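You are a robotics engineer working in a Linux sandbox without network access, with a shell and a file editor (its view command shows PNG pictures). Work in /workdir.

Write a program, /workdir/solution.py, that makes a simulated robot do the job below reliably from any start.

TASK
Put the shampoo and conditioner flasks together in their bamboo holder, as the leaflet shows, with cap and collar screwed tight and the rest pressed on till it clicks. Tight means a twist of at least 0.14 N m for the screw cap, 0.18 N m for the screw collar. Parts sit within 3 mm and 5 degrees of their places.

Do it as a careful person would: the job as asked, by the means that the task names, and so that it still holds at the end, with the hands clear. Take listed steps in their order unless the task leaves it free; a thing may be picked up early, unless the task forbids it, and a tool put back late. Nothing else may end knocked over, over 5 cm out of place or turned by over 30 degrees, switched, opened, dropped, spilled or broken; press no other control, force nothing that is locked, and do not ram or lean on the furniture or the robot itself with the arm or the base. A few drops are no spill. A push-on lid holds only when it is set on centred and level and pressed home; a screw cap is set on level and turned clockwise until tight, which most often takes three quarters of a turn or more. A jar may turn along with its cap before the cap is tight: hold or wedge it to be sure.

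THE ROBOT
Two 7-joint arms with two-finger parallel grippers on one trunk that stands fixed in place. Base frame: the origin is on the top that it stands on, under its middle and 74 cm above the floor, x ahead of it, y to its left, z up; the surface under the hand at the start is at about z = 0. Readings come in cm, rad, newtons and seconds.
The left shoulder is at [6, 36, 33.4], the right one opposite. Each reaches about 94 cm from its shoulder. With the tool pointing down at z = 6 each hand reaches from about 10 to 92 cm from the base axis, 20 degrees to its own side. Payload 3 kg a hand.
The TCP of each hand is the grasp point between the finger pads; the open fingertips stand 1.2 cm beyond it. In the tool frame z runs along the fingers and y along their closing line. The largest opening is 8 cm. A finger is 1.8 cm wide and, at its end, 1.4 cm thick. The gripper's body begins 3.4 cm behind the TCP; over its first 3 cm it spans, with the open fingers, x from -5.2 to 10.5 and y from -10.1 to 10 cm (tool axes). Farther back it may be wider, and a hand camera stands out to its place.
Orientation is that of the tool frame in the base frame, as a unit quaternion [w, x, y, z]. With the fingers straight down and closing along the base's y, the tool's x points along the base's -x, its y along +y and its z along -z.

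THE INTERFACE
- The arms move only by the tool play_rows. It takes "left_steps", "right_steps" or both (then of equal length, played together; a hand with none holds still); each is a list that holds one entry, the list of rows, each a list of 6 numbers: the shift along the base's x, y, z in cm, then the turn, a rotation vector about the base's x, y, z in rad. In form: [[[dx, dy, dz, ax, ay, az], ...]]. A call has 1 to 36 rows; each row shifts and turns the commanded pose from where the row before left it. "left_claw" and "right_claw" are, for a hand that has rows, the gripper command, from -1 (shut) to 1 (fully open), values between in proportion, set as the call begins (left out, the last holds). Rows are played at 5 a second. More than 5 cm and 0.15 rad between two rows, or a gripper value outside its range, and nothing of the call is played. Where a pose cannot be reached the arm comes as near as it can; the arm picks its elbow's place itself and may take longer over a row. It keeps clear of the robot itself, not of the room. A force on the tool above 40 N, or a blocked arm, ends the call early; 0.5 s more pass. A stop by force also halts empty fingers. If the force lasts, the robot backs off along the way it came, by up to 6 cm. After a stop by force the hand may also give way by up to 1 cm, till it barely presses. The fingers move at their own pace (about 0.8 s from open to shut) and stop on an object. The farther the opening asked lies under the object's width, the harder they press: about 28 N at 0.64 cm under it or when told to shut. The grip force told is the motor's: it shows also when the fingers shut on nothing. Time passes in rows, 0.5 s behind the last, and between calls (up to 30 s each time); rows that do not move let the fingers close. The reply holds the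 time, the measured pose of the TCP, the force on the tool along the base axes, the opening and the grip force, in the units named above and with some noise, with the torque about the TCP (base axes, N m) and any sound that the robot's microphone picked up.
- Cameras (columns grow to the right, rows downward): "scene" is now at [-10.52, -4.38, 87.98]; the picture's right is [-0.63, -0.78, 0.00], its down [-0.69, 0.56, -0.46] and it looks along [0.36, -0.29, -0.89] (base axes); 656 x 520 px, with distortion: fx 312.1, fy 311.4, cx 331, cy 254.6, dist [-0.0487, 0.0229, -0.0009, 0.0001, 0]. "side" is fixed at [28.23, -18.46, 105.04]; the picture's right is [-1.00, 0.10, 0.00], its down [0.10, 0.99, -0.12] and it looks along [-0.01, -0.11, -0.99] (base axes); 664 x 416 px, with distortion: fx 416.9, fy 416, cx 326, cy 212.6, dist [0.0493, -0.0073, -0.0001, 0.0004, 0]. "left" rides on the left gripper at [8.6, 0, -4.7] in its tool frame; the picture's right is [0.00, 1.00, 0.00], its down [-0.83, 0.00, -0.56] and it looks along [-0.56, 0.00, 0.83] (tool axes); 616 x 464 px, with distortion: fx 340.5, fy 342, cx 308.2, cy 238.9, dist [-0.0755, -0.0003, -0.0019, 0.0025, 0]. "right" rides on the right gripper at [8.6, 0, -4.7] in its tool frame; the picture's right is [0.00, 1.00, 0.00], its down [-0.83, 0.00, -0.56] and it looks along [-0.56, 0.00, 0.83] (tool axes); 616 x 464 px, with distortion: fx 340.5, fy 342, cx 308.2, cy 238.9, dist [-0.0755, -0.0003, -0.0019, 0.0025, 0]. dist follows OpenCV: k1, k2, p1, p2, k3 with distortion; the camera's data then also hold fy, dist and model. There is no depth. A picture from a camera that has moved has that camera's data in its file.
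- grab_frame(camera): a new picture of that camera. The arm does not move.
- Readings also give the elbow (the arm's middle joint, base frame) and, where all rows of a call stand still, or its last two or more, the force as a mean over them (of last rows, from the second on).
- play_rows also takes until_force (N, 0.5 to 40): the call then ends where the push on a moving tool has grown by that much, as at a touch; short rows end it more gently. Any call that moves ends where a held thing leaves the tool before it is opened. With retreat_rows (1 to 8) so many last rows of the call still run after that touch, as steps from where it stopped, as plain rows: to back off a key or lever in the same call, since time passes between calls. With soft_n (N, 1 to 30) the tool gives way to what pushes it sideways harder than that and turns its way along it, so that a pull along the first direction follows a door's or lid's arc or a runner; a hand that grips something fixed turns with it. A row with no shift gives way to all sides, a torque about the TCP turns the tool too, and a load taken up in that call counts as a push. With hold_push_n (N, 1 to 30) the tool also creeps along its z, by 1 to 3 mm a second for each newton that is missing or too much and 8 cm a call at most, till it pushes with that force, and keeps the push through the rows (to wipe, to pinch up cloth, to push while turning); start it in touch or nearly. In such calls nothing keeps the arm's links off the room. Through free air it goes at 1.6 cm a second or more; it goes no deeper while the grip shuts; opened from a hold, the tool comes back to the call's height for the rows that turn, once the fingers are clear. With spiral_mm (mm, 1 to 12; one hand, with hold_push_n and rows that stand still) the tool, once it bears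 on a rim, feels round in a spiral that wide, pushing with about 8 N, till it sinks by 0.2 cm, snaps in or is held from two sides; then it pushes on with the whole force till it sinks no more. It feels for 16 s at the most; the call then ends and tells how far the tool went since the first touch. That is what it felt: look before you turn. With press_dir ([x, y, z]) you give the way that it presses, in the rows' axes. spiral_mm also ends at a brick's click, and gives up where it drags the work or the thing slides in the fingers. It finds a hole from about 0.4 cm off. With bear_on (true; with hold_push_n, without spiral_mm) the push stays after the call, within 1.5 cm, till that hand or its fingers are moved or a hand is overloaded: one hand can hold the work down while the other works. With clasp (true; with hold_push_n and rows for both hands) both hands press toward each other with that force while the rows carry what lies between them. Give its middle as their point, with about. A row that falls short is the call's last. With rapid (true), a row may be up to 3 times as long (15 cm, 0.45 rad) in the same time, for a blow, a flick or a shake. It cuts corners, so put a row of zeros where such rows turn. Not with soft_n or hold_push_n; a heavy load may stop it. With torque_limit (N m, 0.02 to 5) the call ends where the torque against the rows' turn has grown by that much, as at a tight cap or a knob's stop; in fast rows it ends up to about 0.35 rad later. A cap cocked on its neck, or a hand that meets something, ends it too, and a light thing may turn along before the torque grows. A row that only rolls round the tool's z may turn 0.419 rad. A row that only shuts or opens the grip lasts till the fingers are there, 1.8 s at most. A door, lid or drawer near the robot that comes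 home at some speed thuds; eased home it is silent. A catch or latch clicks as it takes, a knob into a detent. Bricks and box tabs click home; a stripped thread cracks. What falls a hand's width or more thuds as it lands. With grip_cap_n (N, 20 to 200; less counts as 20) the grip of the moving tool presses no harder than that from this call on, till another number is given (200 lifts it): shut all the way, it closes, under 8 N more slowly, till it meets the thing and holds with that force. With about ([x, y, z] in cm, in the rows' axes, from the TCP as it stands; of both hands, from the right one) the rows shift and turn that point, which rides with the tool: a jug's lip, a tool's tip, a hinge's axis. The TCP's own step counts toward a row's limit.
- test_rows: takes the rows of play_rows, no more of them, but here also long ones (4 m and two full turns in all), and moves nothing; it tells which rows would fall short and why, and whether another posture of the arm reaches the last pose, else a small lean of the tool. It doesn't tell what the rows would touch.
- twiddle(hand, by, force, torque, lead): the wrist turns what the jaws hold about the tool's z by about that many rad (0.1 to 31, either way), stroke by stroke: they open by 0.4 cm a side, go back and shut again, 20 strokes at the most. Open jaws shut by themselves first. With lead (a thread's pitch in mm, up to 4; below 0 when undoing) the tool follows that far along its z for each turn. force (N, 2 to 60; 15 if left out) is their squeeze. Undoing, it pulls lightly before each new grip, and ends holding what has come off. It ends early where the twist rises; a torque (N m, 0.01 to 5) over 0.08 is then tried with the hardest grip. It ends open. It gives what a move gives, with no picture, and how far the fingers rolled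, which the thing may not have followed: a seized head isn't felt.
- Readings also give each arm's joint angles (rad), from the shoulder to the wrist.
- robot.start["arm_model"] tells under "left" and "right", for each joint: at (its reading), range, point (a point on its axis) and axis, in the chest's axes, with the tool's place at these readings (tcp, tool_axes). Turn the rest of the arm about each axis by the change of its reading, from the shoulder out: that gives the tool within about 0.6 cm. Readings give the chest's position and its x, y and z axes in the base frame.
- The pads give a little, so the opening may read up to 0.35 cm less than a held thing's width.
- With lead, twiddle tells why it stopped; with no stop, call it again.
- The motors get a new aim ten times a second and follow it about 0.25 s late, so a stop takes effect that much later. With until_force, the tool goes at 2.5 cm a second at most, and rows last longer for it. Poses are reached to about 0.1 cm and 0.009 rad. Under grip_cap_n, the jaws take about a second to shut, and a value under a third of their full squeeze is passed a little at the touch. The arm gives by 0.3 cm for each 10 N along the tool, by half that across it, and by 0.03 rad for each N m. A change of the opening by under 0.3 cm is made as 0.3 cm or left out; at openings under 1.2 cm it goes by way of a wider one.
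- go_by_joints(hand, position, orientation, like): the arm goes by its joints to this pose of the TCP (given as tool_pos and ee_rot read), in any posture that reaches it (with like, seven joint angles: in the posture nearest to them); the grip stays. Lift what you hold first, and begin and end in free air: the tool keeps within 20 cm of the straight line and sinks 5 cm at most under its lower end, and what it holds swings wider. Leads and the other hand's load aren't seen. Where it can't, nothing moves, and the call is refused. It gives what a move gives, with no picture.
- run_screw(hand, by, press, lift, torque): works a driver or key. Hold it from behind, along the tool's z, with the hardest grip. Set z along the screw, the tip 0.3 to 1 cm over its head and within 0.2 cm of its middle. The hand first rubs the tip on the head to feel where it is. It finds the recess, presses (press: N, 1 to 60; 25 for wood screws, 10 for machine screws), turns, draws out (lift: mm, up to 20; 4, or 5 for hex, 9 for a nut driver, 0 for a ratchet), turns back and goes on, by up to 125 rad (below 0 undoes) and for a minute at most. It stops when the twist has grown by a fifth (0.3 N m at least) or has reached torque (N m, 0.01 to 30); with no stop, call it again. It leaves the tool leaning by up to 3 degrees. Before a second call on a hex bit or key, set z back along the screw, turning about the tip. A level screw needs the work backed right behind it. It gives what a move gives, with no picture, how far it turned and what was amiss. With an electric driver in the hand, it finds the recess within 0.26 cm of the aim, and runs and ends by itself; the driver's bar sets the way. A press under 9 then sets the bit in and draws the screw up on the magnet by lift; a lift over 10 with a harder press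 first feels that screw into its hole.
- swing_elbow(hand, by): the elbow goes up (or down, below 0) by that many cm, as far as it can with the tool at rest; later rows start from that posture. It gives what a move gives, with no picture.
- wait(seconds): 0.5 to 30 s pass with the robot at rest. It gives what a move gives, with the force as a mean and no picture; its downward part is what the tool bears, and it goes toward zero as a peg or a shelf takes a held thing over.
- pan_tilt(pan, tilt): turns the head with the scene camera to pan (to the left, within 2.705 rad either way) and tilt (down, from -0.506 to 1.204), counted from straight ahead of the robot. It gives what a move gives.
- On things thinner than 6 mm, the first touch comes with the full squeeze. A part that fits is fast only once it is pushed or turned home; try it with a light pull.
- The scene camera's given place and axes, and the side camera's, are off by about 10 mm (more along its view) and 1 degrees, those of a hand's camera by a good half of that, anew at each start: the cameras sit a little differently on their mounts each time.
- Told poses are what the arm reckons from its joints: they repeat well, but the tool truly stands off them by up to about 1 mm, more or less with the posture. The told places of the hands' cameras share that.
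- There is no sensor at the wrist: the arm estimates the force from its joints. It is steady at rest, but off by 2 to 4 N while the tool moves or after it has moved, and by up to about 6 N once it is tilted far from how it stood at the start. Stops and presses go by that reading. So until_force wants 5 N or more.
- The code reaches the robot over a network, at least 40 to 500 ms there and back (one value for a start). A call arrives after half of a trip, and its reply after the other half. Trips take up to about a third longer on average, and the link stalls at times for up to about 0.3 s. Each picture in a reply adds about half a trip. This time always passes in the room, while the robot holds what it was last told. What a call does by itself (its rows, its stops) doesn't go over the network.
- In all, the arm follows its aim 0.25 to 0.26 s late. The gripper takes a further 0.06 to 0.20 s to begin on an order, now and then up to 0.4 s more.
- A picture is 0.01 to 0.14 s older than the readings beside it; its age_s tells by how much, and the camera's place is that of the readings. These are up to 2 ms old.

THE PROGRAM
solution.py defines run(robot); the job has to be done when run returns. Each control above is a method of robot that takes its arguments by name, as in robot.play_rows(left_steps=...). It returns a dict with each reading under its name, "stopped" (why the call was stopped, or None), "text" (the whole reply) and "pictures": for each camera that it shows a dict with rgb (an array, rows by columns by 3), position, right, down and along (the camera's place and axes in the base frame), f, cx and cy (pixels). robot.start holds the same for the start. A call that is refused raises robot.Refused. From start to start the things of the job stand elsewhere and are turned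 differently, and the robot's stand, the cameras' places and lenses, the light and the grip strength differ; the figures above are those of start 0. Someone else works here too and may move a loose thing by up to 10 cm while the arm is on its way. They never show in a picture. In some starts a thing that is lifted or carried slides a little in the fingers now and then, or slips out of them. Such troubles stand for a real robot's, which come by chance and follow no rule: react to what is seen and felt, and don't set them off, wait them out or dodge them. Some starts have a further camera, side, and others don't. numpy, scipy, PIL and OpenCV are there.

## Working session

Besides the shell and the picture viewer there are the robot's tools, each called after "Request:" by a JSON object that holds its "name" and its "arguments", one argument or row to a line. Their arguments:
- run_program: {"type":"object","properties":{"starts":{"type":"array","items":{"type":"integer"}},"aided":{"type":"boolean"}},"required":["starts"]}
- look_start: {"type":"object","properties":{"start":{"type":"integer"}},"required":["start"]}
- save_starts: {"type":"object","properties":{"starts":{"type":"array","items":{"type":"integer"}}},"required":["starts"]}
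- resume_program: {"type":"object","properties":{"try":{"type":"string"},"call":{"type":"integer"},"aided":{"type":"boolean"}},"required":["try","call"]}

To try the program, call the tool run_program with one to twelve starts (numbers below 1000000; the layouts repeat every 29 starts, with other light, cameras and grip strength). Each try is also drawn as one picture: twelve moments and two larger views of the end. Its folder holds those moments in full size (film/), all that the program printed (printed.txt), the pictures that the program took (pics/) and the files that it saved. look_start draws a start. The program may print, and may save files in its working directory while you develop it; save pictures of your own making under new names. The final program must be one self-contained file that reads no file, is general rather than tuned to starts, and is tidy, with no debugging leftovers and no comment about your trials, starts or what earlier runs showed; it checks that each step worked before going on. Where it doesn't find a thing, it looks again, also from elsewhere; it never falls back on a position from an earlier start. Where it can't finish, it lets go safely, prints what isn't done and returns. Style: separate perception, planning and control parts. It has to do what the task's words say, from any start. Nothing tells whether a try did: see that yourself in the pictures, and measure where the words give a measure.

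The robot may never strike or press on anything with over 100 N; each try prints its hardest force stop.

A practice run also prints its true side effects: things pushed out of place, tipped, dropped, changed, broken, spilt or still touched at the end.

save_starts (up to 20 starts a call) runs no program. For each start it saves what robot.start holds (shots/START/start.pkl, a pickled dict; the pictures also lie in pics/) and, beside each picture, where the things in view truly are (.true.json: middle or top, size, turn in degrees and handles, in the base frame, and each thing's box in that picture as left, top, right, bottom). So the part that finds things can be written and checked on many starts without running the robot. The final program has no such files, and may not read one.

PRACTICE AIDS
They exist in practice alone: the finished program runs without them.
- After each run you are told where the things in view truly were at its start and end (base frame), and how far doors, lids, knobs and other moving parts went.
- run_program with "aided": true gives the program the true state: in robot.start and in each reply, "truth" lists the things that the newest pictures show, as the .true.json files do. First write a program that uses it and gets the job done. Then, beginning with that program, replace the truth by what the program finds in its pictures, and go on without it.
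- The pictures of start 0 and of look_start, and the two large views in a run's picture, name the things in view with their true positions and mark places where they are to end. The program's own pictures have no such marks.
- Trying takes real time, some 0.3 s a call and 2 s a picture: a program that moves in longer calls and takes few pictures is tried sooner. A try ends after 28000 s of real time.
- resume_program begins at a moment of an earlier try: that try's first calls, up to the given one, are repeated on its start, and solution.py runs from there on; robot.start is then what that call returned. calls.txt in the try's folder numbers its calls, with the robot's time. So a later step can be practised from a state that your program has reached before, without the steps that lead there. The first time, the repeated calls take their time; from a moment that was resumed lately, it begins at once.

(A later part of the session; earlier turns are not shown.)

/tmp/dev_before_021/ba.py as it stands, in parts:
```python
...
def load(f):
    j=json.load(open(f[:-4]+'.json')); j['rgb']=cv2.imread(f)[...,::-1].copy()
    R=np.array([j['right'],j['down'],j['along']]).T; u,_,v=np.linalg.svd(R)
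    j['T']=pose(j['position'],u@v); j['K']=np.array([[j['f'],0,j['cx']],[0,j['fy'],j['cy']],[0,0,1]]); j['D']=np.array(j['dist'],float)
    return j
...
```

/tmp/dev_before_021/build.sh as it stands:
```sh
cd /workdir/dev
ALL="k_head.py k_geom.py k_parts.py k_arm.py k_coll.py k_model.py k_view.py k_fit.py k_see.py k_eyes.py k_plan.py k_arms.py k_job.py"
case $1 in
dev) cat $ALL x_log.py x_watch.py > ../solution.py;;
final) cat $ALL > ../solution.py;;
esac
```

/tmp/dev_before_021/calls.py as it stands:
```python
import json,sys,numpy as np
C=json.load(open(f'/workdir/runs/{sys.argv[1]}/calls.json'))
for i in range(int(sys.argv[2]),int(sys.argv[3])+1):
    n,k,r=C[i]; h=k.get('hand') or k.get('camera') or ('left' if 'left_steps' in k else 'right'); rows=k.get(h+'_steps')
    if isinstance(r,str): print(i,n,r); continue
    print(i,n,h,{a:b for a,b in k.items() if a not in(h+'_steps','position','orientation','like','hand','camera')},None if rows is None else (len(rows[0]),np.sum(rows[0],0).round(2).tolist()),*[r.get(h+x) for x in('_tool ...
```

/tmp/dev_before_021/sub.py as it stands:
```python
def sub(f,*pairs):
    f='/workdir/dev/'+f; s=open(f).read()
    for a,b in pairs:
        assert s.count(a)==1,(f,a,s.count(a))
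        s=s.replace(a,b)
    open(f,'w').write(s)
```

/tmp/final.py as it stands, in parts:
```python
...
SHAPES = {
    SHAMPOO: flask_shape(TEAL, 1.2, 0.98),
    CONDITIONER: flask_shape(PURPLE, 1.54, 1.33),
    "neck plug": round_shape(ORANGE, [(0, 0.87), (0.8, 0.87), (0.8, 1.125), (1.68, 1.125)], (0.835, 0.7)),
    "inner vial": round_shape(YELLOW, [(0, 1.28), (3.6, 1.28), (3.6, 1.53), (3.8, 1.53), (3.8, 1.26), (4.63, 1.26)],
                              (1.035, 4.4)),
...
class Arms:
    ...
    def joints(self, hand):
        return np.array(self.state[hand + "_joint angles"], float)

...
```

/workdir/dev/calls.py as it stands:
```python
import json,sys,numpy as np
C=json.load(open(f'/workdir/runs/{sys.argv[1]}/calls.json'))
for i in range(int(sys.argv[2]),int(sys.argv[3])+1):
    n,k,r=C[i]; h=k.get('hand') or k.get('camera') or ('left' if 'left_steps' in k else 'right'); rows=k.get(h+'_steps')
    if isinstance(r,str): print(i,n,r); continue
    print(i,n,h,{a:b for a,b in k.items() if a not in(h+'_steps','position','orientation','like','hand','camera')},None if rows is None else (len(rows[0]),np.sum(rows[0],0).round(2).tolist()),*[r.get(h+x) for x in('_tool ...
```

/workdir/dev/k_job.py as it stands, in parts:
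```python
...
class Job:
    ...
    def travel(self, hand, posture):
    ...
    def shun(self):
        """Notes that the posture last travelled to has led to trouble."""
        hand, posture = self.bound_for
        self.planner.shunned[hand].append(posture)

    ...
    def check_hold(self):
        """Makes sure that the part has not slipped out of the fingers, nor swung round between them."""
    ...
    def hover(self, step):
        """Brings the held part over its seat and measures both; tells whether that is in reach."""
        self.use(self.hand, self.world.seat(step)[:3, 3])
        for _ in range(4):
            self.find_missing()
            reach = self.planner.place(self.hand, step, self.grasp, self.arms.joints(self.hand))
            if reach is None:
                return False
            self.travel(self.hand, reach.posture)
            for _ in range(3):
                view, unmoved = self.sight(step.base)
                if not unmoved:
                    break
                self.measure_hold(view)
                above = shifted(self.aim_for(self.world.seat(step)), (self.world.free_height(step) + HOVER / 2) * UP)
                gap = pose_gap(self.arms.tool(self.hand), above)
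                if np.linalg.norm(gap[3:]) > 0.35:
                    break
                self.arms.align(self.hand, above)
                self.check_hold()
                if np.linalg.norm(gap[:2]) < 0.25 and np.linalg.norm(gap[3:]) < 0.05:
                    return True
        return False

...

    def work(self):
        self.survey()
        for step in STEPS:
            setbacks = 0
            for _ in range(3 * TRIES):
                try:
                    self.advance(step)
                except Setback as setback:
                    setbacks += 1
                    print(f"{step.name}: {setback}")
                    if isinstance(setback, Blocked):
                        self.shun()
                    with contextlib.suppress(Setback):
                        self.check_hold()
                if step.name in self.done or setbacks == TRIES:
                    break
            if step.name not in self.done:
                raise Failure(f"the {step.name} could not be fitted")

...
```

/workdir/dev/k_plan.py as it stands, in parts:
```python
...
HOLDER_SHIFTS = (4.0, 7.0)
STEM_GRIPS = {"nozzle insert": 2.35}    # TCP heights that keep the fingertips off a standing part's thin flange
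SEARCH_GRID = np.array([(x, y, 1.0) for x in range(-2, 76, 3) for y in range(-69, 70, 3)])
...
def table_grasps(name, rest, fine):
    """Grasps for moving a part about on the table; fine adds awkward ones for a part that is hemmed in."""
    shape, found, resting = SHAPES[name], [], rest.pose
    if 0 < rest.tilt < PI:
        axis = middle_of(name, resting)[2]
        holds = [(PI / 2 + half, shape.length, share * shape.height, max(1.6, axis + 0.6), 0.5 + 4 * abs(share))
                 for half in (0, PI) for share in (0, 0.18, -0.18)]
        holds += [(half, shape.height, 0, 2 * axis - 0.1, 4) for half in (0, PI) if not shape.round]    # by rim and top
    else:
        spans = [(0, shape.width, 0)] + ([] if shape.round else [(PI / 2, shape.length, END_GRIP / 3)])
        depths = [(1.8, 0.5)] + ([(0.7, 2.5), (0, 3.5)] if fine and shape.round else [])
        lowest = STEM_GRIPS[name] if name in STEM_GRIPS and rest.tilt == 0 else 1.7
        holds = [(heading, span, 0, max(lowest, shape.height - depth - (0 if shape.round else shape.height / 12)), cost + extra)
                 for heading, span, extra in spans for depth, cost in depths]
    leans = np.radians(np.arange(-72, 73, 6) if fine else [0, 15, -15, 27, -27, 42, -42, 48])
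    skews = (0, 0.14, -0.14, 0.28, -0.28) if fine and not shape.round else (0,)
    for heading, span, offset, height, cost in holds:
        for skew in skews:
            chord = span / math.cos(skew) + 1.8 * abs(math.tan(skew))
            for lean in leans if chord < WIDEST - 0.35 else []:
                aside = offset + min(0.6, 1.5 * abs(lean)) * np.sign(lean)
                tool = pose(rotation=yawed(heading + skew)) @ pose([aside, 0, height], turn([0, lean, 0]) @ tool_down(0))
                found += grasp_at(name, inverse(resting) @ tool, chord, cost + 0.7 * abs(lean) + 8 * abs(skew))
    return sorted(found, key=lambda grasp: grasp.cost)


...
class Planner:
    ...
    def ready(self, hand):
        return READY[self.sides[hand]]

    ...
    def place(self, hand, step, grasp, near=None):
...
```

```bash
cd /workdir/dev; python3 - <<'E'
from sub import sub
sub('k_plan.py',
("""    shape, found, resting = SHAPES[name], [], rest.pose
""","""    shape, found, resting = SHAPES[name], [], rest.pose
    by_stem = name in STEM_GRIPS and rest.tilt == 0
"""),
("""        lowest = STEM_GRIPS[name] if name in STEM_GRIPS and rest.tilt == 0 else 1.7
""","""        lowest = STEM_GRIPS[name] if by_stem else 1.7
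"""),
("""                aside = offset + min(0.6, 1.5 * abs(lean)) * np.sign(lean)
""","""                aside = 0 if by_stem else offset + min(0.6, 1.5 * abs(lean)) * np.sign(lean)
"""),
('{"nozzle insert": 2.35}','{"nozzle insert": 2.33}'))
sub('k_job.py',
("""            reach = self.planner.place(self.hand, step, self.grasp, self.arms.joints(self.hand))
            if reach is None:
""","""            place = functools.partial(self.planner.place, self.hand, step, self.grasp)
            reach = place(self.arms.joints(self.hand)) or place()
            if reach is None:
"""),
("""                    if isinstance(setback, Blocked):
                        self.shun()
                    with contextlib.suppress(Setback):
                        self.check_hold()
""","""                    self.recover(setback)
"""),
("""    def work(self):
""",'''    def recover(self, setback):
        """After a blocked move, an empty hand draws back to where it is not in the other arm's way."""
        blocked = isinstance(setback, Blocked)
        if blocked:
            self.shun()
        with contextlib.suppress(Setback):
            self.check_hold()
            if blocked and not self.held:
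                self.travel(self.hand, self.planner.ready(self.hand))

    def work(self):
'''))
E
cd /workdir; (OMP_NUM_THREADS=1 python3 dev/fake.py 0 7 9 27 > /tmp/g1.txt 2>&1 & OMP_NUM_THREADS=1 python3 dev/fake.py 10 11 15 > /tmp/g2.txt 2>&1; wait); grep -h -E "=====|carry_out nozzle|Both|Stopped|Error" /tmp/g1.txt /tmp/g2.txt | cut -c1-120; bash dev/build.sh dev
```

```text
===== 0
#175 t=295.3 carry_out nozzle insert left cost 5.0 lean 15 at [ 20.3 -31.1   2.4] spot [ 42. -14.   0.]
#199 t=332.7 carry_out nozzle insert left cost 0.3 lean 0 at [ 42.  -14.    2.3] spot None
Both flasks are put together in their holder.
===== 7
#130 t=227.6 carry_out nozzle insert right cost 7.4 lean 27 at [ 40.1 -46.4   2.4] spot [22. -8.  0.]
#142 t=250.3 carry_out nozzle insert right cost 6.2 lean 27 at [ 40.1 -46.4   2.4] spot [22. -8.  0.]
#167 t=291.4 carry_out nozzle insert left cost 1.6 lean 0 at [22.  -8.   2.3] spot None
Both flasks are put together in their holder.
===== 9
#186 t=317.7 carry_out nozzle insert right cost 7.0 lean 27 at [ 42.8 -38.3   2.4] spot [32. -4.  0.]
#214 t=364.0 carry_out nozzle insert left cost 1.4 lean 0 at [32.  -4.   2.3] spot None
Both flasks are put together in their holder.
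===== 27
#188 t=331.5 carry_out nozzle insert right cost 9.0 lean 27 at [ 6.5 22.   2.4] spot [36.  6.  0.]
#217 t=378.2 carry_out nozzle insert right cost 0.2 lean 0 at [36.   6.   2.3] spot None
Both flasks are put together in their holder.
===== 10
#193 t=324.3 carry_out nozzle insert right cost 8.6 lean 42 at [ 28.9 -50.6   2.4] spot [24. -2.  0.]
#224 t=376.6 carry_out nozzle insert left cost 1.7 lean 0 at [24.  -2.   2.3] spot None
Both flasks are put together in their holder.
===== 11
#217 t=381.6 carry_out nozzle insert right cost 7.3 lean 42 at [ 30.2 -51.1   2.4] spot [ 28. -14.   0.]
#246 t=429.3 carry_out nozzle insert left cost 1.5 lean 0 at [ 28.  -14.    2.3] spot None
Both flasks are put together in their holder.
===== 15
#256 t=420.0 carry_out nozzle insert right cost 5.7 lean 0 at [ 62.3 -31.2   2.3] spot [ 44. -30.   0.]
#279 t=454.7 carry_out nozzle insert left cost 1.6 lean 0 at [ 44.  -30.    2.3] spot None
Both flasks are put together in their holder.
```

Request:
{"name": "run_program", "arguments": {
  "starts": [160,213,214,158,159,161,162,163]
}}

```text
start 160: the program ran to its end; ended at 1009 s after 539 calls; force stops 0; side effects: none; picture: runs/024_start160/film.png
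truly, at the start (base frame, cm): flask holder middle [24.5, -14.5, 2.1], turned -46.0 degrees; shampoo flask middle [25.5, 1.0, 7.6], turned 150.0 degrees; conditioner flask middle [45.3, -33.0, 7.6], turned -70.0 degrees; inner vial middle [35.5, -6.8, 2.4], turned -56.0 degrees; neck plug middle [20.3, 8.4, 0.9], turned 130.0 degrees; screw cap middle [19.1, 14.2, 1.2], turned 178.0 degrees; oval compartment middle [11.0, -23.6, 2.1], turned -39.0 degrees; short flask top middle [20.7, -25.8, 1.2], turned 52.0 degrees; nozzle insert middle [62.3, -31.2, 1.0], turned -116.0 degrees; screw collar middle [18.4, -39.2, 0.9], turned -50.0 degrees; tall flask top middle [42.6, -16.0, 2.1], turned 147.0 degrees; leaflet middle [53.0, 4.6, 13.3], turned -39.0 degrees
truly, at the end (base frame, cm): flask holder middle [24.5, -14.5, 2.1], turned -46.0 degrees; shampoo flask middle [21.2, -10.4, 8.9], turned 134.0 degrees; conditioner flask middle [28.4, -18.0, 8.9], turned -46.0 degrees; inner vial middle [28.4, -18.0, 15.1], turned -73.0 degrees; neck plug middle [21.2, -10.4, 16.4], turned -171.0 degrees; screw cap middle [21.2, -10.4, 16.4], turned 24.0 degrees; oval compartment middle [21.2, -10.4, 16.8], turned -48.0 degrees; short flask top middle [21.2, -10.4, 19.3], turned 133.0 degrees; nozzle insert middle [28.4, -18.0, 17.9], turned -177.0 degrees; screw collar middle [28.4, -18.0, 16.0], turned -153.0 degrees; tall flask top middle [28.4, -18.0, 17.3], turned -45.0 degrees
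shampoo flask: the screw collar slipped in the fingers
screw collar: things have moved about the screw collar
Both flasks are put together in their holder.
cpu 141 robot time 1008.5 views 94 calls 536 MB 284
BAD 0 LOST 0 REFUSED 0 again [] CHECK unaided

start 213: the program ran to its end; ended at 1025 s after 460 calls; force stops 1, the hardest at 40 N; side effects: none; picture: runs/024_start213/film.png
truly, at the start (base frame, cm): flask holder middle [32.2, -21.7, 2.1], turned -50.0 degrees; shampoo flask middle [23.6, 0.1, 7.6], turned 58.0 degrees; conditioner flask middle [45.1, -36.8, 7.6], turned -152.0 degrees; inner vial middle [25.8, -38.3, 2.4], turned 58.0 degrees; neck plug middle [16.1, -23.3, 0.9], turned 36.0 degrees; screw cap middle [3.2, -23.3, 1.2], turned 139.0 degrees; oval compartment middle [9.2, -8.1, 2.1], turned 39.0 degrees; short flask top middle [42.2, -12.7, 1.2], turned 34.0 degrees; nozzle insert middle [28.9, -50.6, 1.0], turned -107.0 degrees; screw collar middle [57.5, -32.2, 0.9], turned 92.0 degrees; tall flask top middle [47.6, -48.9, 2.1], turned 101.0 degrees; leaflet middle [52.6, 1.4, 13.3], turned -41.0 degrees
truly, at the end (base frame, cm): flask holder middle [32.2, -21.8, 2.1], turned -50.0 degrees; shampoo flask middle [29.1, -17.5, 8.9], turned 131.0 degrees; conditioner flask middle [35.9, -25.4, 8.9], turned 132.0 degrees; inner vial middle [35.9, -25.4, 15.1], turned 72.0 degrees; neck plug middle [29.1, -17.5, 16.4], turned 47.0 degrees; screw cap middle [29.1, -17.5, 16.4], turned -170.0 degrees; oval compartment middle [29.1, -17.5, 16.8], turned -49.0 degrees; short flask top middle [29.1, -17.5, 19.3], turned -49.0 degrees; screw collar middle [35.9, -25.4, 16.0], turned 82.0 degrees; tall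 flask top middle [35.9, -25.4, 17.3], turned -47.0 degrees
Both flasks are put together in their holder.
cpu 106 robot time 1023.1 views 77 calls 457 MB 265
BAD 0 LOST 1 REFUSED 0 again [] CHECK unaided

start 214: the program ran to its end; ended at 1047 s after 493 calls; force stops 0; side effects: none; picture: runs/024_start214/film.png
truly, at the start (base frame, cm): flask holder middle [24.8, -40.7, 2.1], turned 48.0 degrees; shampoo flask middle [26.0, -16.0, 7.6], turned 116.0 degrees; conditioner flask middle [48.3, -45.9, 7.6], turned -85.0 degrees; inner vial middle [65.7, -38.0, 2.4], turned 116.0 degrees; neck plug middle [31.9, 0.9, 0.9], turned -17.0 degrees; screw cap middle [36.4, -7.8, 1.2], turned -33.0 degrees; oval compartment middle [16.0, -2.0, 2.1], turned 156.0 degrees; short flask top middle [45.0, -14.0, 1.2], turned -2.0 degrees; nozzle insert middle [30.2, -51.1, 1.0], turned -57.0 degrees; screw collar middle [37.7, -21.5, 0.9], turned -12.0 degrees; tall flask top middle [43.0, -29.0, 2.1], turned 151.0 degrees; leaflet middle [56.1, 0.8, 13.3], turned -39.0 degrees
truly, at the end (base frame, cm): flask holder middle [28.4, -34.6, 2.1], turned 48.0 degrees; shampoo flask middle [24.6, -38.2, 8.9], turned -132.0 degrees; conditioner flask middle [31.5, -30.4, 8.9], turned 46.0 degrees; inner vial middle [31.5, -30.4, 15.1], turned 173.0 degrees; neck plug middle [24.6, -38.2, 16.4], turned -149.0 degrees; screw cap middle [24.6, -38.2, 16.4], turned -51.0 degrees; oval compartment middle [24.6, -38.2, 16.8], turned 48.0 degrees; short flask top middle [24.6, -38.2, 19.3], turned 48.0 degrees; nozzle insert middle [31.5, -30.4, 18.0], turned 2.0 degrees; screw collar middle [31.5, -30.4, 16.0], turned -31.0 degrees; tall flask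 top middle [31.5, -30.4, 17.3], turned -135.0 degrees
Both flasks are put together in their holder.
cpu 143 robot time 1045.4 views 82 calls 490 MB 284
BAD 0 LOST 1 REFUSED 0 again [] CHECK unaided

start 158: the program ran to its end; ended at 797 s after 412 calls; force stops 0; side effects: none; picture: runs/024_start158/film.png
truly, at the start (base frame, cm): flask holder middle [32.9, 23.7, 2.1], turned -134.0 degrees; shampoo flask middle [44.2, 36.5, 7.6], turned 146.0 degrees; conditioner flask middle [15.4, -9.1, 7.6], turned -106.0 degrees; inner vial middle [5.4, 17.7, 2.4], turned -26.0 degrees; neck plug middle [49.6, 27.7, 0.9], turned -28.0 degrees; screw cap middle [38.6, 8.2, 1.2], turned 3.0 degrees; oval compartment middle [63.9, 31.0, 2.1], turned -66.0 degrees; short flask top middle [20.7, 27.1, 1.2], turned 147.0 degrees; nozzle insert middle [34.0, 5.5, 1.0], turned 138.0 degrees; screw collar middle [23.8, 11.5, 0.9], turned -73.0 degrees; tall flask top middle [15.3, 4.6, 2.1], turned -44.0 degrees; leaflet middle [56.4, -1.4, 13.3], turned -147.0 degrees
truly, at the end (base frame, cm): flask holder middle [32.9, 23.7, 2.1], turned -134.0 degrees; shampoo flask middle [36.8, 27.2, 8.9], turned -134.0 degrees; conditioner flask middle [29.5, 19.7, 8.9], turned 45.0 degrees; inner vial middle [29.6, 19.8, 15.1], turned -70.0 degrees; neck plug middle [36.8, 27.2, 16.4], turned -26.0 degrees; screw cap middle [36.8, 27.2, 16.4], turned 1.0 degrees; oval compartment middle [36.8, 27.2, 16.8], turned -135.0 degrees; short flask top middle [36.8, 27.2, 19.3], turned 46.0 degrees; nozzle insert middle [29.6, 19.8, 17.9], turned 165.0 degrees; screw collar middle [29.5, 19.7, 16.0], turned -81.0 degrees; tall flask top middle [29.5, 19.7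, 17.3], turned -135.0 degrees
Both flasks are put together in their holder.
cpu 97 robot time 796.5 views 74 calls 409 MB 268
BAD 0 LOST 0 REFUSED 0 again ['press_again neck plug'] CHECK unaided

start 159: the program ran to its end; ended at 782 s after 377 calls; force stops 0; side effects: none; picture: runs/024_start159/film.png
truly, at the start (base frame, cm): flask holder middle [34.5, -22.1, 2.1], turned -47.0 degrees; shampoo flask middle [42.8, -9.2, 7.6], turned -165.0 degrees; conditioner flask middle [40.9, -42.6, 7.6], turned 94.0 degrees; inner vial middle [20.5, -9.4, 2.4], turned 160.0 degrees; neck plug middle [22.3, 7.1, 0.9], turned 169.0 degrees; screw cap middle [9.6, -7.8, 1.2], turned 89.0 degrees; oval compartment middle [28.0, -32.1, 2.1], turned 150.0 degrees; short flask top middle [27.8, -1.6, 1.2], turned 145.0 degrees; nozzle insert middle [18.7, -22.8, 1.0], turned -132.0 degrees; screw collar middle [51.4, -47.1, 0.9], turned -88.0 degrees; tall flask top middle [61.7, -35.2, 2.1], turned 169.0 degrees; leaflet middle [56.1, 1.6, 13.3], turned -44.0 degrees
truly, at the end (base frame, cm): flask holder middle [34.5, -22.1, 2.1], turned -47.0 degrees; shampoo flask middle [31.3, -18.0, 8.9], turned 133.0 degrees; conditioner flask middle [38.5, -25.6, 8.9], turned 133.0 degrees; inner vial middle [38.4, -25.6, 15.1], turned 176.0 degrees; neck plug middle [31.3, -18.0, 16.4], turned -163.0 degrees; screw cap middle [31.3, -18.0, 16.4], turned 146.0 degrees; oval compartment middle [31.3, -18.0, 16.8], turned -46.0 degrees; short flask top middle [31.3, -18.0, 19.3], turned 133.0 degrees; nozzle insert middle [38.4, -25.6, 17.9], turned -120.0 degrees; screw collar middle [38.5, -25.6, 16.0], turned -80.0 degrees; tall flask top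 middle [38.5, -25.6, 17.3], turned -46.0 degrees
Both flasks are put together in their holder.
cpu 76 robot time 781.6 views 61 calls 374 MB 259
BAD 0 LOST 0 REFUSED 0 again [] CHECK unaided

start 161: the program ran to its end; ended at 729 s after 390 calls; force stops 0; side effects: none; picture: runs/024_start161/film.png
truly, at the start (base frame, cm): flask holder middle [34.3, -24.1, 2.1], turned 42.0 degrees; shampoo flask middle [28.9, -40.7, 7.6], turned 122.0 degrees; conditioner flask middle [63.2, -45.7, 7.6], turned -51.0 degrees; inner vial middle [23.1, -44.9, 2.4], turned -121.0 degrees; neck plug middle [14.8, -16.2, 0.9], turned -141.0 degrees; screw cap middle [25.2, -16.9, 1.2], turned 101.0 degrees; oval compartment middle [29.6, -6.1, 2.1], turned 67.0 degrees; short flask top middle [22.3, 4.5, 1.2], turned -4.0 degrees; nozzle insert middle [54.9, -31.7, 1.0], turned 89.0 degrees; screw collar middle [52.4, -17.0, 0.9], turned 74.0 degrees; tall flask top middle [43.9, -38.1, 2.1], turned -76.0 degrees; leaflet middle [55.8, 1.0, 13.3], turned -46.0 degrees
truly, at the end (base frame, cm): flask holder middle [34.3, -24.1, 2.1], turned 42.0 degrees; shampoo flask middle [30.3, -27.3, 8.9], turned -138.0 degrees; conditioner flask middle [37.9, -20.3, 8.9], turned 43.0 degrees; inner vial middle [38.0, -20.4, 15.1], turned -139.0 degrees; neck plug middle [30.3, -27.3, 16.4], turned -130.0 degrees; screw cap middle [30.3, -27.3, 16.4], turned 99.0 degrees; oval compartment middle [30.3, -27.3, 16.8], turned -138.0 degrees; short flask top middle [30.3, -27.3, 19.3], turned 41.0 degrees; nozzle insert middle [38.0, -20.4, 17.9], turned 41.0 degrees; screw collar middle [37.9, -20.3, 16.0], turned 5.0 degrees; tall flask top middle [37.9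, -20.3, 17.3], turned -136.0 degrees
nozzle insert: things have moved about the nozzle insert
Both flasks are put together in their holder.
cpu 81 robot time 728.8 views 66 calls 387 MB 266
BAD 0 LOST 1 REFUSED 0 again [] CHECK unaided

start 162: the program ran to its end; ended at 1016 s after 453 calls; force stops 0; side effects: none; picture: runs/024_start162/film.png
truly, at the start (base frame, cm): flask holder middle [36.8, -23.1, 2.1], turned -45.0 degrees; shampoo flask middle [29.5, 0.1, 7.6], turned 49.0 degrees; conditioner flask middle [53.1, -28.1, 7.6], turned 34.0 degrees; inner vial middle [47.7, -55.2, 2.4], turned -90.0 degrees; neck plug middle [47.5, -20.9, 0.9], turned -37.0 degrees; screw cap middle [23.6, 6.4, 1.2], turned -104.0 degrees; oval compartment middle [18.4, -11.2, 2.1], turned 138.0 degrees; short flask top middle [15.1, -23.5, 1.2], turned -12.0 degrees; nozzle insert middle [27.5, -44.1, 1.0], turned -94.0 degrees; screw collar middle [38.8, -45.3, 0.9], turned 0.0 degrees; tall flask top middle [28.6, -34.1, 2.1], turned 146.0 degrees; leaflet middle [55.3, 0.7, 13.3], turned -48.0 degrees
truly, at the end (base frame, cm): flask holder middle [36.8, -23.1, 2.1], turned -45.0 degrees; shampoo flask middle [33.4, -19.2, 8.9], turned -43.0 degrees; conditioner flask middle [40.8, -26.5, 8.9], turned -43.0 degrees; inner vial middle [40.8, -26.5, 15.1], turned -71.0 degrees; neck plug middle [33.4, -19.2, 16.4], turned -35.0 degrees; screw cap middle [33.4, -19.2, 16.4], turned -103.0 degrees; oval compartment middle [33.4, -19.2, 16.8], turned -43.0 degrees; short flask top middle [33.4, -19.2, 19.3], turned -43.0 degrees; nozzle insert middle [40.8, -26.5, 17.9], turned -107.0 degrees; screw collar middle [40.8, -26.5, 16.0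], turned 71.0 degrees; tall flask top middle [40.8, -26.5, 17.3], turned 139.0 degrees
Both flasks are put together in their holder.
cpu 101 robot time 1013.9 views 77 calls 450 MB 268
BAD 0 LOST 0 REFUSED 0 again [] CHECK unaided

start 163: the program ran to its end; ended at 887 s after 415 calls; force stops 0; side effects: none; picture: runs/024_start163/film.png
truly, at the start (base frame, cm): flask holder middle [43.1, 34.3, 2.1], turned 47.0 degrees; shampoo flask middle [46.2, 20.9, 7.6], turned 49.0 degrees; conditioner flask middle [24.5, -0.6, 7.6], turned 100.0 degrees; inner vial middle [33.9, 19.5, 2.4], turned 98.0 degrees; neck plug middle [24.3, 34.9, 0.9], turned -55.0 degrees; screw cap middle [16.1, 27.2, 1.2], turned 11.0 degrees; oval compartment middle [36.9, 44.3, 2.1], turned -12.0 degrees; short flask top middle [57.8, 35.9, 1.2], turned 32.0 degrees; nozzle insert middle [46.8, 12.6, 1.0], turned 109.0 degrees; screw collar middle [33.9, 9.0, 0.9], turned -80.0 degrees; tall flask top middle [18.9, 9.5, 2.1], turned -161.0 degrees; leaflet middle [55.9, 0.8, 13.3], turned -140.0 degrees
truly, at the end (base frame, cm): flask holder middle [43.1, 34.3, 2.1], turned 47.0 degrees; shampoo flask middle [39.3, 30.7, 8.9], turned 48.0 degrees; conditioner flask middle [46.3, 38.4, 8.9], turned -132.0 degrees; inner vial middle [46.2, 38.4, 15.1], turned 116.0 degrees; neck plug middle [39.3, 30.7, 16.4], turned -82.0 degrees; screw cap middle [39.3, 30.7, 16.4], turned 28.0 degrees; oval compartment middle [39.3, 30.7, 16.8], turned -132.0 degrees; short flask top middle [39.3, 30.7, 19.3], turned 48.0 degrees; nozzle insert middle [46.2, 38.4, 17.9], turned 143.0 degrees; screw collar middle [46.3, 38.4, 16.0], turned 1.0 degrees; tall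 flask top middle [46.3, 38.4, 17.3], turned -132.0 degrees
Both flasks are put together in their holder.
cpu 98 robot time 885.9 views 78 calls 412 MB 270
BAD 0 LOST 0 REFUSED 0 again ['press_again neck plug'] CHECK unaided
```

```bash
cd /workdir; grep -n -E "40|force on" runs/024_start213/log.txt | grep -v -E "carry_out|TOUCH|t=[0-9.]*40|#[0-9]*40" | cut -c1-220 | head; awk '/carry_out nozzle/{f=1} /carry_out oval/{f=0} f' runs/024_start213/log.txt | cut -c1-200 | head -50; echo; awk '/fit nozzle/{f=1} /carry_out screw collar/{f=0} f' runs/024_start214/log.txt | cut -c1-170; ls runs/024_start213/film runs/024_start213/pics | tail -12
```

```text
9:   v2 found inner vial [ 24.4 -40.1   2.3] tilt 0 
103:   v40 sight screw cap by [-0.08 -0.07 -0.21] 
115:  #244 play_rows right {} t=550.4 p=[28.97, -50.62, 2.55] F=[2.7, 0.4, 7.4] o=1.13 stopped in row 1 (right hand): the force on the tool passed its limit at 40 N (the readings are from after the stop); the commanded p
#231 t=517.7 carry_out nozzle insert right cost 8.6 lean 27 at [ 28.8 -50.8   2.3] spot [34. -6.  0.]
   v43 sight nozzle insert by [0.06 0.18 0.  ] 
  #241 play_rows right {'until_force': 14.0} t=547.0 p=[28.96, -50.64, 2.37] F=[2.2, -0.3, 2.8] o=4.07  
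   v44 sight nozzle insert by [0.02 0.02 0.01] 
  #244 play_rows right {} t=550.4 p=[28.97, -50.62, 2.55] F=[2.7, 0.4, 7.4] o=1.13 stopped in row 1 (right hand): the force on the tool passed its limit at 40 N (the readings are from after the stop);
#246 t=553.0 put_down 
   v45 held nozzle insert by [ 0.13 -0.    0.07] [-0.  0. -0.] 
  #259 play_rows right {'until_force': 6.0} t=579.1 p=[34.09, -5.94, 2.52] F=[1.8, 1.8, 2.5] o=1.12 stopped in row 6 TOUCH 
   v46 sight nozzle insert by [-0.02  0.02 -0.  ] 
#262 t=582.1 carry_out nozzle insert left cost 1.6 lean 0 at [34.  -6.   2.3] spot None
   v47 sight nozzle insert by [ 0.04 -0.06 -0.  ] 
  #271 play_rows left {'until_force': 14.0} t=604.9 p=[34.0, -6.05, 2.16] F=[0.7, -1.0, 2.0] o=4.03  
   v48 sight nozzle insert by [ 0.02 -0.22 -0.04] 
#278 t=614.5 fit nozzle insert
   v49 sight conditioner flask by [-0.17 -0.08  0.01] 
   v49 held nozzle insert by [ 0.1  -0.01 -0.35] [ 0.  1. -0.] 
  #284 play_rows left {'until_force': 7.0} t=626.5 p=[35.9, -25.7, 19.53] F=[-0.8, 0.6, 2.5] o=1.12 stopped in row 7 TOUCH 
  #285 play_rows left {'hold_push_n': 16.0} t=628.4 p=[35.97, -25.82, 19.46] F=[-1.6, 2.5, 15.6] o=1.12  
  #286 play_rows left {'hold_push_n': 30.0} t=630.4 p=[36.0, -25.86, 19.05] F=[-3.0, 4.5, 28.8] o=1.12  ['heard: snap']
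#288 t=634.5 confirm nozzle insert
   v50 rise nozzle insert 0.12 
#289 t=634.5 carry_out screw collar right cost 5.6 lean 15 at [ 57.8 -32.    1.7] spot [ 50. -22.   0.]
   v51 sight screw collar by [-0.    0.07  0.  ] 
  #298 play_rows right {'until_force': 14.0} t=659.5 p=[57.74, -31.88, 1.78] F=[0.5, 1.1, 1.5] o=5.12  
   v52 sight screw collar by [-0.   -0.07  0.11] 
#305 t=668.6 put_down 
   v53 held screw collar by [ 0.07 -0.01 -0.14] [ 0. -1.  0.] 
  #309 play_rows right {'until_force': 6.0} t=675.6 p=[50.44, -21.78, 1.65] F=[0.9, 0.7, 1.9] o=3.59 stopped in row 6 TOUCH 
   v54 sight screw collar by [ 0.09  0.09 -0.  ] 
#312 t=678.4 carry_out screw collar left cost 2.0 lean 0 at [ 50.1 -21.9   1.6] spot None
   v55 sight screw collar by [ 0.03 -0.04 -0.01] 
  #321 play_rows left {'until_force': 14.0} t=701.0 p=[50.12, -21.96, 1.71] F=[-0.9, -0.6, 1.8] o=5.12  
   v56 sight screw collar by [ 0.05 -0.37 -0.25] 
#328 t=710.2 fit screw collar
   v57 sight conditioner flask by [ 0.    0.01 -0.01] 
   v57 held screw collar by [ 0.12 -0.01 -0.14] [0. 1. 0.] 
  #336 play_rows left {'until_force': 7.0} t=726.9 p=[35.8, -25.64, 17.37] F=[-0.4, 0.0, 1.3] o=3.6 stopped in row 16 TOUCH 
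  #339 twiddle left {'by': 15} t=793.7 p=[35.85, -25.41, 17.04] F=[-0.1, 0.7, 0.3] o=5.59 the twist at the wrist rose to the torque asked for ['fingers rolled: 13.003', 'strokes: 7']
#340 t=795.2 confirm screw collar
   v58 rise screw collar -0.05 

#311 t=671.7 fit nozzle insert
   v56 sight conditioner flask by [0.03 0.18 0.  ] 
   v56 held nozzle insert by [-0.09 -0.    0.01] [-0.  0.  0.] 
  #320 play_rows left {'until_force': 7.0} t=686.7 p=[31.62, -30.54, 19.57] F=[-0.7, 0.6, -0.3] o=1.12 stopped in row 8 TOUCH 
  #321 play_rows left {'hold_push_n': 16.0} t=688.4 p=[31.69, -30.56, 19.25] F=[-0.5, 1.5, 13.2] o=1.12  ['heard: snap']
#323 t=691.6 confirm nozzle insert
   v57 rise nozzle insert 0.13 
495_left.json
495_left.png
497_left.json
497_left.png
506_left.json
506_left.png
508_scene.json
508_scene.png
509_left.json
509_left.png
510_right.json
510_right.png
```

View /workdir/runs/024_start213/film.png

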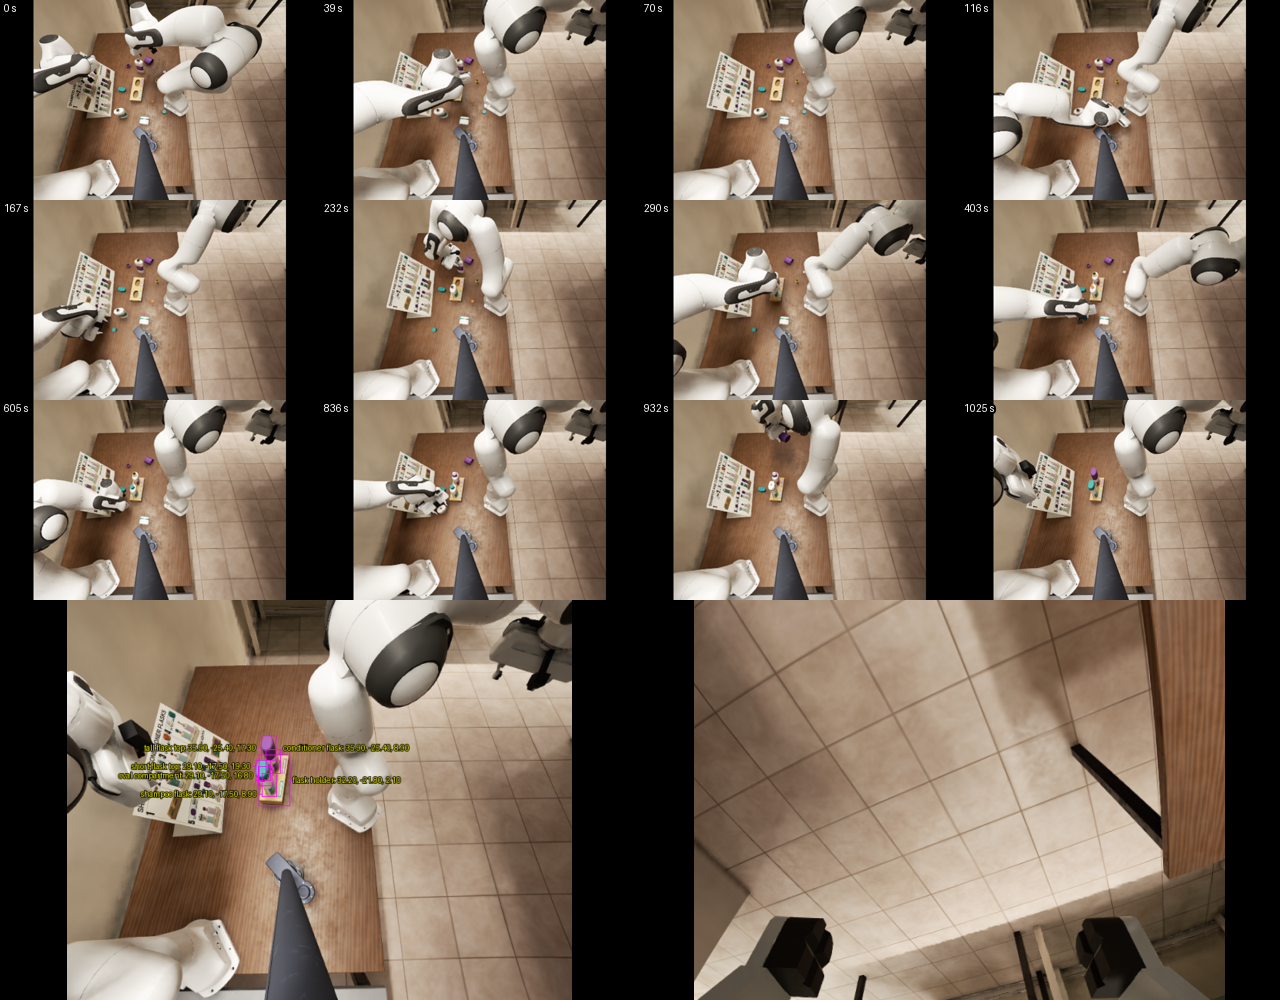

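```bash
cd /workdir; python3 dev/calls.py 024_start213 240 246 | cut -c1-330; python3 dev/calls.py 021_start154 0 600 2>/dev/null | grep -B3 -A1 "passed its limit" | cut -c1-200; tail -32 runs/024_start213/log.txt | grep -E "^#" | cut -c1-80; python3 - <<'E'
import json,glob,os
from PIL import Image
C=json.load(open('/workdir/runs/024_start213/calls.json'))
pics=sorted(p for p in glob.glob('/workdir/runs/024_start213/pics/*.png'))[4:]
g=[i for i,c in enumerate(C) if c[0]=='grab_frame']; pics=[p for p in sorted(glob.glob('/workdir/runs/024_start213/pics/*.png')) if not os.path.basename(p).startswith('000')]
print(len(g),len(pics)); print([(i,os.path.basename(p)) for i,p in zip(g,pics) if i>335 or 236<i<246])
E
```

```text
240 play_rows right {} (2, [-1.67, 1.26, -4.04, -0.0, -0.0, 0.01]) [30.61, -51.51, 6.32] [2.1, -1.0, 2.4] 4.07 [-0.405, 0.136, -0.143, 2.738, 0.007, 0.735, -0.042] 
241 play_rows right {'until_force': 14.0} (9, [-1.73, 0.91, -3.99, 0.0, 0.01, -0.01]) [28.96, -50.64, 2.37] [2.2, -0.3, 2.8] 4.07 [-0.347, 0.258, -0.183, 2.766, 0.063, 0.592, -0.07] 
242 grab_frame right {} None None None None None 
243 play_rows right {} (2, [-0.08, 0.04, -0.04, 0.01, -0.0, 0.0]) [28.86, -50.6, 2.37] [2.3, -0.4, 2.1] 4.07 [-0.356, 0.26, -0.178, 2.765, 0.075, 0.6, -0.087] 
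244 play_rows right {'right_claw': -1.0} (1, [0.0, 0.0, 0.0, 0.0, 0.0, 0.0]) [28.97, -50.62, 2.55] [2.7, 0.4, 7.4] 1.13 [-0.351, 0.253, -0.182, 2.765, 0.065, 0.604, -0.086] stopped in row 1 (right hand): the force on the tool passed its limit at 40 N (the reading
245 play_rows right {} (1, [0.0, 0.0, 0.8, 0.0, 0.0, 0.0]) [28.86, -50.62, 3.19] [1.5, 1.1, 1.7] 1.13 [-0.349, 0.227, -0.187, 2.772, 0.056, 0.623, -0.08] 
246 play_rows right {} (3, [1.13, -0.58, 4.22, -0.0, -0.0, -0.0]) [29.96, -51.17, 7.42] [1.3, 0.0, 0.5] 1.13 [-0.34, 0.087, -0.209, 2.759, 0.005, 0.773, -0.044] 
249 play_rows right {} (2, [0.03, 0.05, 0.01, 0.0, -0.01, -0.0]) [43.24, -38.63, 1.7] [0.1, 0.5, -0.9] 4.0 [-0.096, 0.403, -0.042, 2.489, 0.473, 0.691, 0.213] 
250 play_rows right {} (2, [-0.03, -0.05, 0.0, -0.0, 0.0, -0.0]) [43.19, -38.74, 1.79] [1.3, 0.1, 1.0] 4.0 [-0.096, 0.4, -0.044, 2.491, 0.471, 0.693, 0.213] 
251 play_rows right {'right_claw': -1.0} (1, [0.0, 0.0, 0.0, 0.0, 0.0, 0.0]) [43.2, -38.74, 1.78] [1.2, 0.3, 1.0] 2.29 [-0.096, 0.401, -0.044, 2.491, 0.471, 0.693, 0.213] 
252 play_rows right {} (1, [0.0, 0.0, 0.8, 0.0, 0.0, 0.0]) [43.22, -38.78, 1.98] [-0.4, 0.6, 0.5] 0.0 [-0.096, 0.394, -0.045, 2.491, 0.468, 0.698, 0.215] stopped in row 1 (right hand): the force on th
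253 play_rows right {'right_claw': -1.0} (1, [0.0, 0.0, 0.0, 0.0, 0.0, 0.0]) [43.23, -38.78, 2.0] [-0.4, 0.7, 0.4] 0.0 [-0.096, 0.394, -0.047, 2.491, 0.468, 0.698, 0.215] 
#390 t=891.4 confirm oval compartment
#391 t=891.4 carry_out tall flask top right cost 12.4 lean 25 at [ 48.5 -48.7   
#407 t=926.6 fit tall flask top
#426 t=963.1 confirm tall flask top
#427 t=963.1 carry_out short flask top left cost 2.4 lean 20 at [ 42.1 -12.7   1
#441 t=993.8 fit short flask top
#455 t=1019.2 confirm short flask top
#456 t=1019.2 withdraw 
77 80
[(239, '278_right.png'), (242, '282_right.png'), (341, '387_left.png'), (346, '392_left.png'), (349, '395_left.png'), (360, '407_left.png'), (365, '412_left.png'), (369, '416_left.png'), (372, '419_left.png'), (384, '431_left.png'), (391, '439_left.png'), (398, '446_right.png'), (401, '449_right.png'), (415, '464_right.png'), (419, '468_right.png'), (427, '476_right.png'), (434, '484_left.png'), (437, '487_left.png'), (445, '495_left.png'), (447, '497_left.png'), (456, '506_left.png')]
```

```bash
cd /workdir; python3 - <<'E'
from PIL import Image
a=[Image.open(f'runs/024_start213/pics/{n}.png').convert('RGB') for n in('387_left','439_left','282_right')]
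m=Image.new('RGB',(616*3,464))
for i,x in enumerate(a): m.paste(x,(616*i,0))
m.resize((1386,348)).save('/tmp/m213.png')
E
python3 - <<'E'
import json,glob
import numpy as np
for d in sorted(glob.glob('/workdir/runs/02[34]*')):
    C=json.load(open(d+'/calls.json')); last=None
    for i,(n,k,r) in enumerate(C):
        if n=='play_rows' and isinstance(r,dict):
            for h in('left','right'):
                if k.get(h+'_claw')==-1 and 1<r[h+'_opening']<1.25 and last[h+'_opening']>3:
                    w,x,y,z=r[h+'_ee_rot']; lean=np.degrees(np.arccos(min(1,2*(x*x+y*y)-1)))
                    if lean>8: print(d[-12:],i,'lean',round(lean),'z',last[h+'_tool_pos'][2],'->',r[h+'_tool_pos'][2],'dFz',round(r[h+'_ft_force'][2]-last[h+'_ft_force'][2],1))
        if isinstance(r,dict) and 'left_tool_pos' in r: last=r
E
```

```text
023_start172 286 lean 27 z 2.34 -> 2.4 dFz 1.6
023_start181 179 lean 27 z 2.28 -> 2.41 dFz 2.9
023_start183 243 lean 27 z 2.3 -> 2.3 dFz 0.3
023_start184 291 lean 42 z 2.42 -> 2.41 dFz -0.2
023_start185 305 lean 42 z 2.28 -> 2.41 dFz 1.5
023_start203 215 lean 15 z 2.32 -> 2.31 dFz -0.2
024_start213 244 lean 27 z 2.37 -> 2.55 dFz 5.3
```

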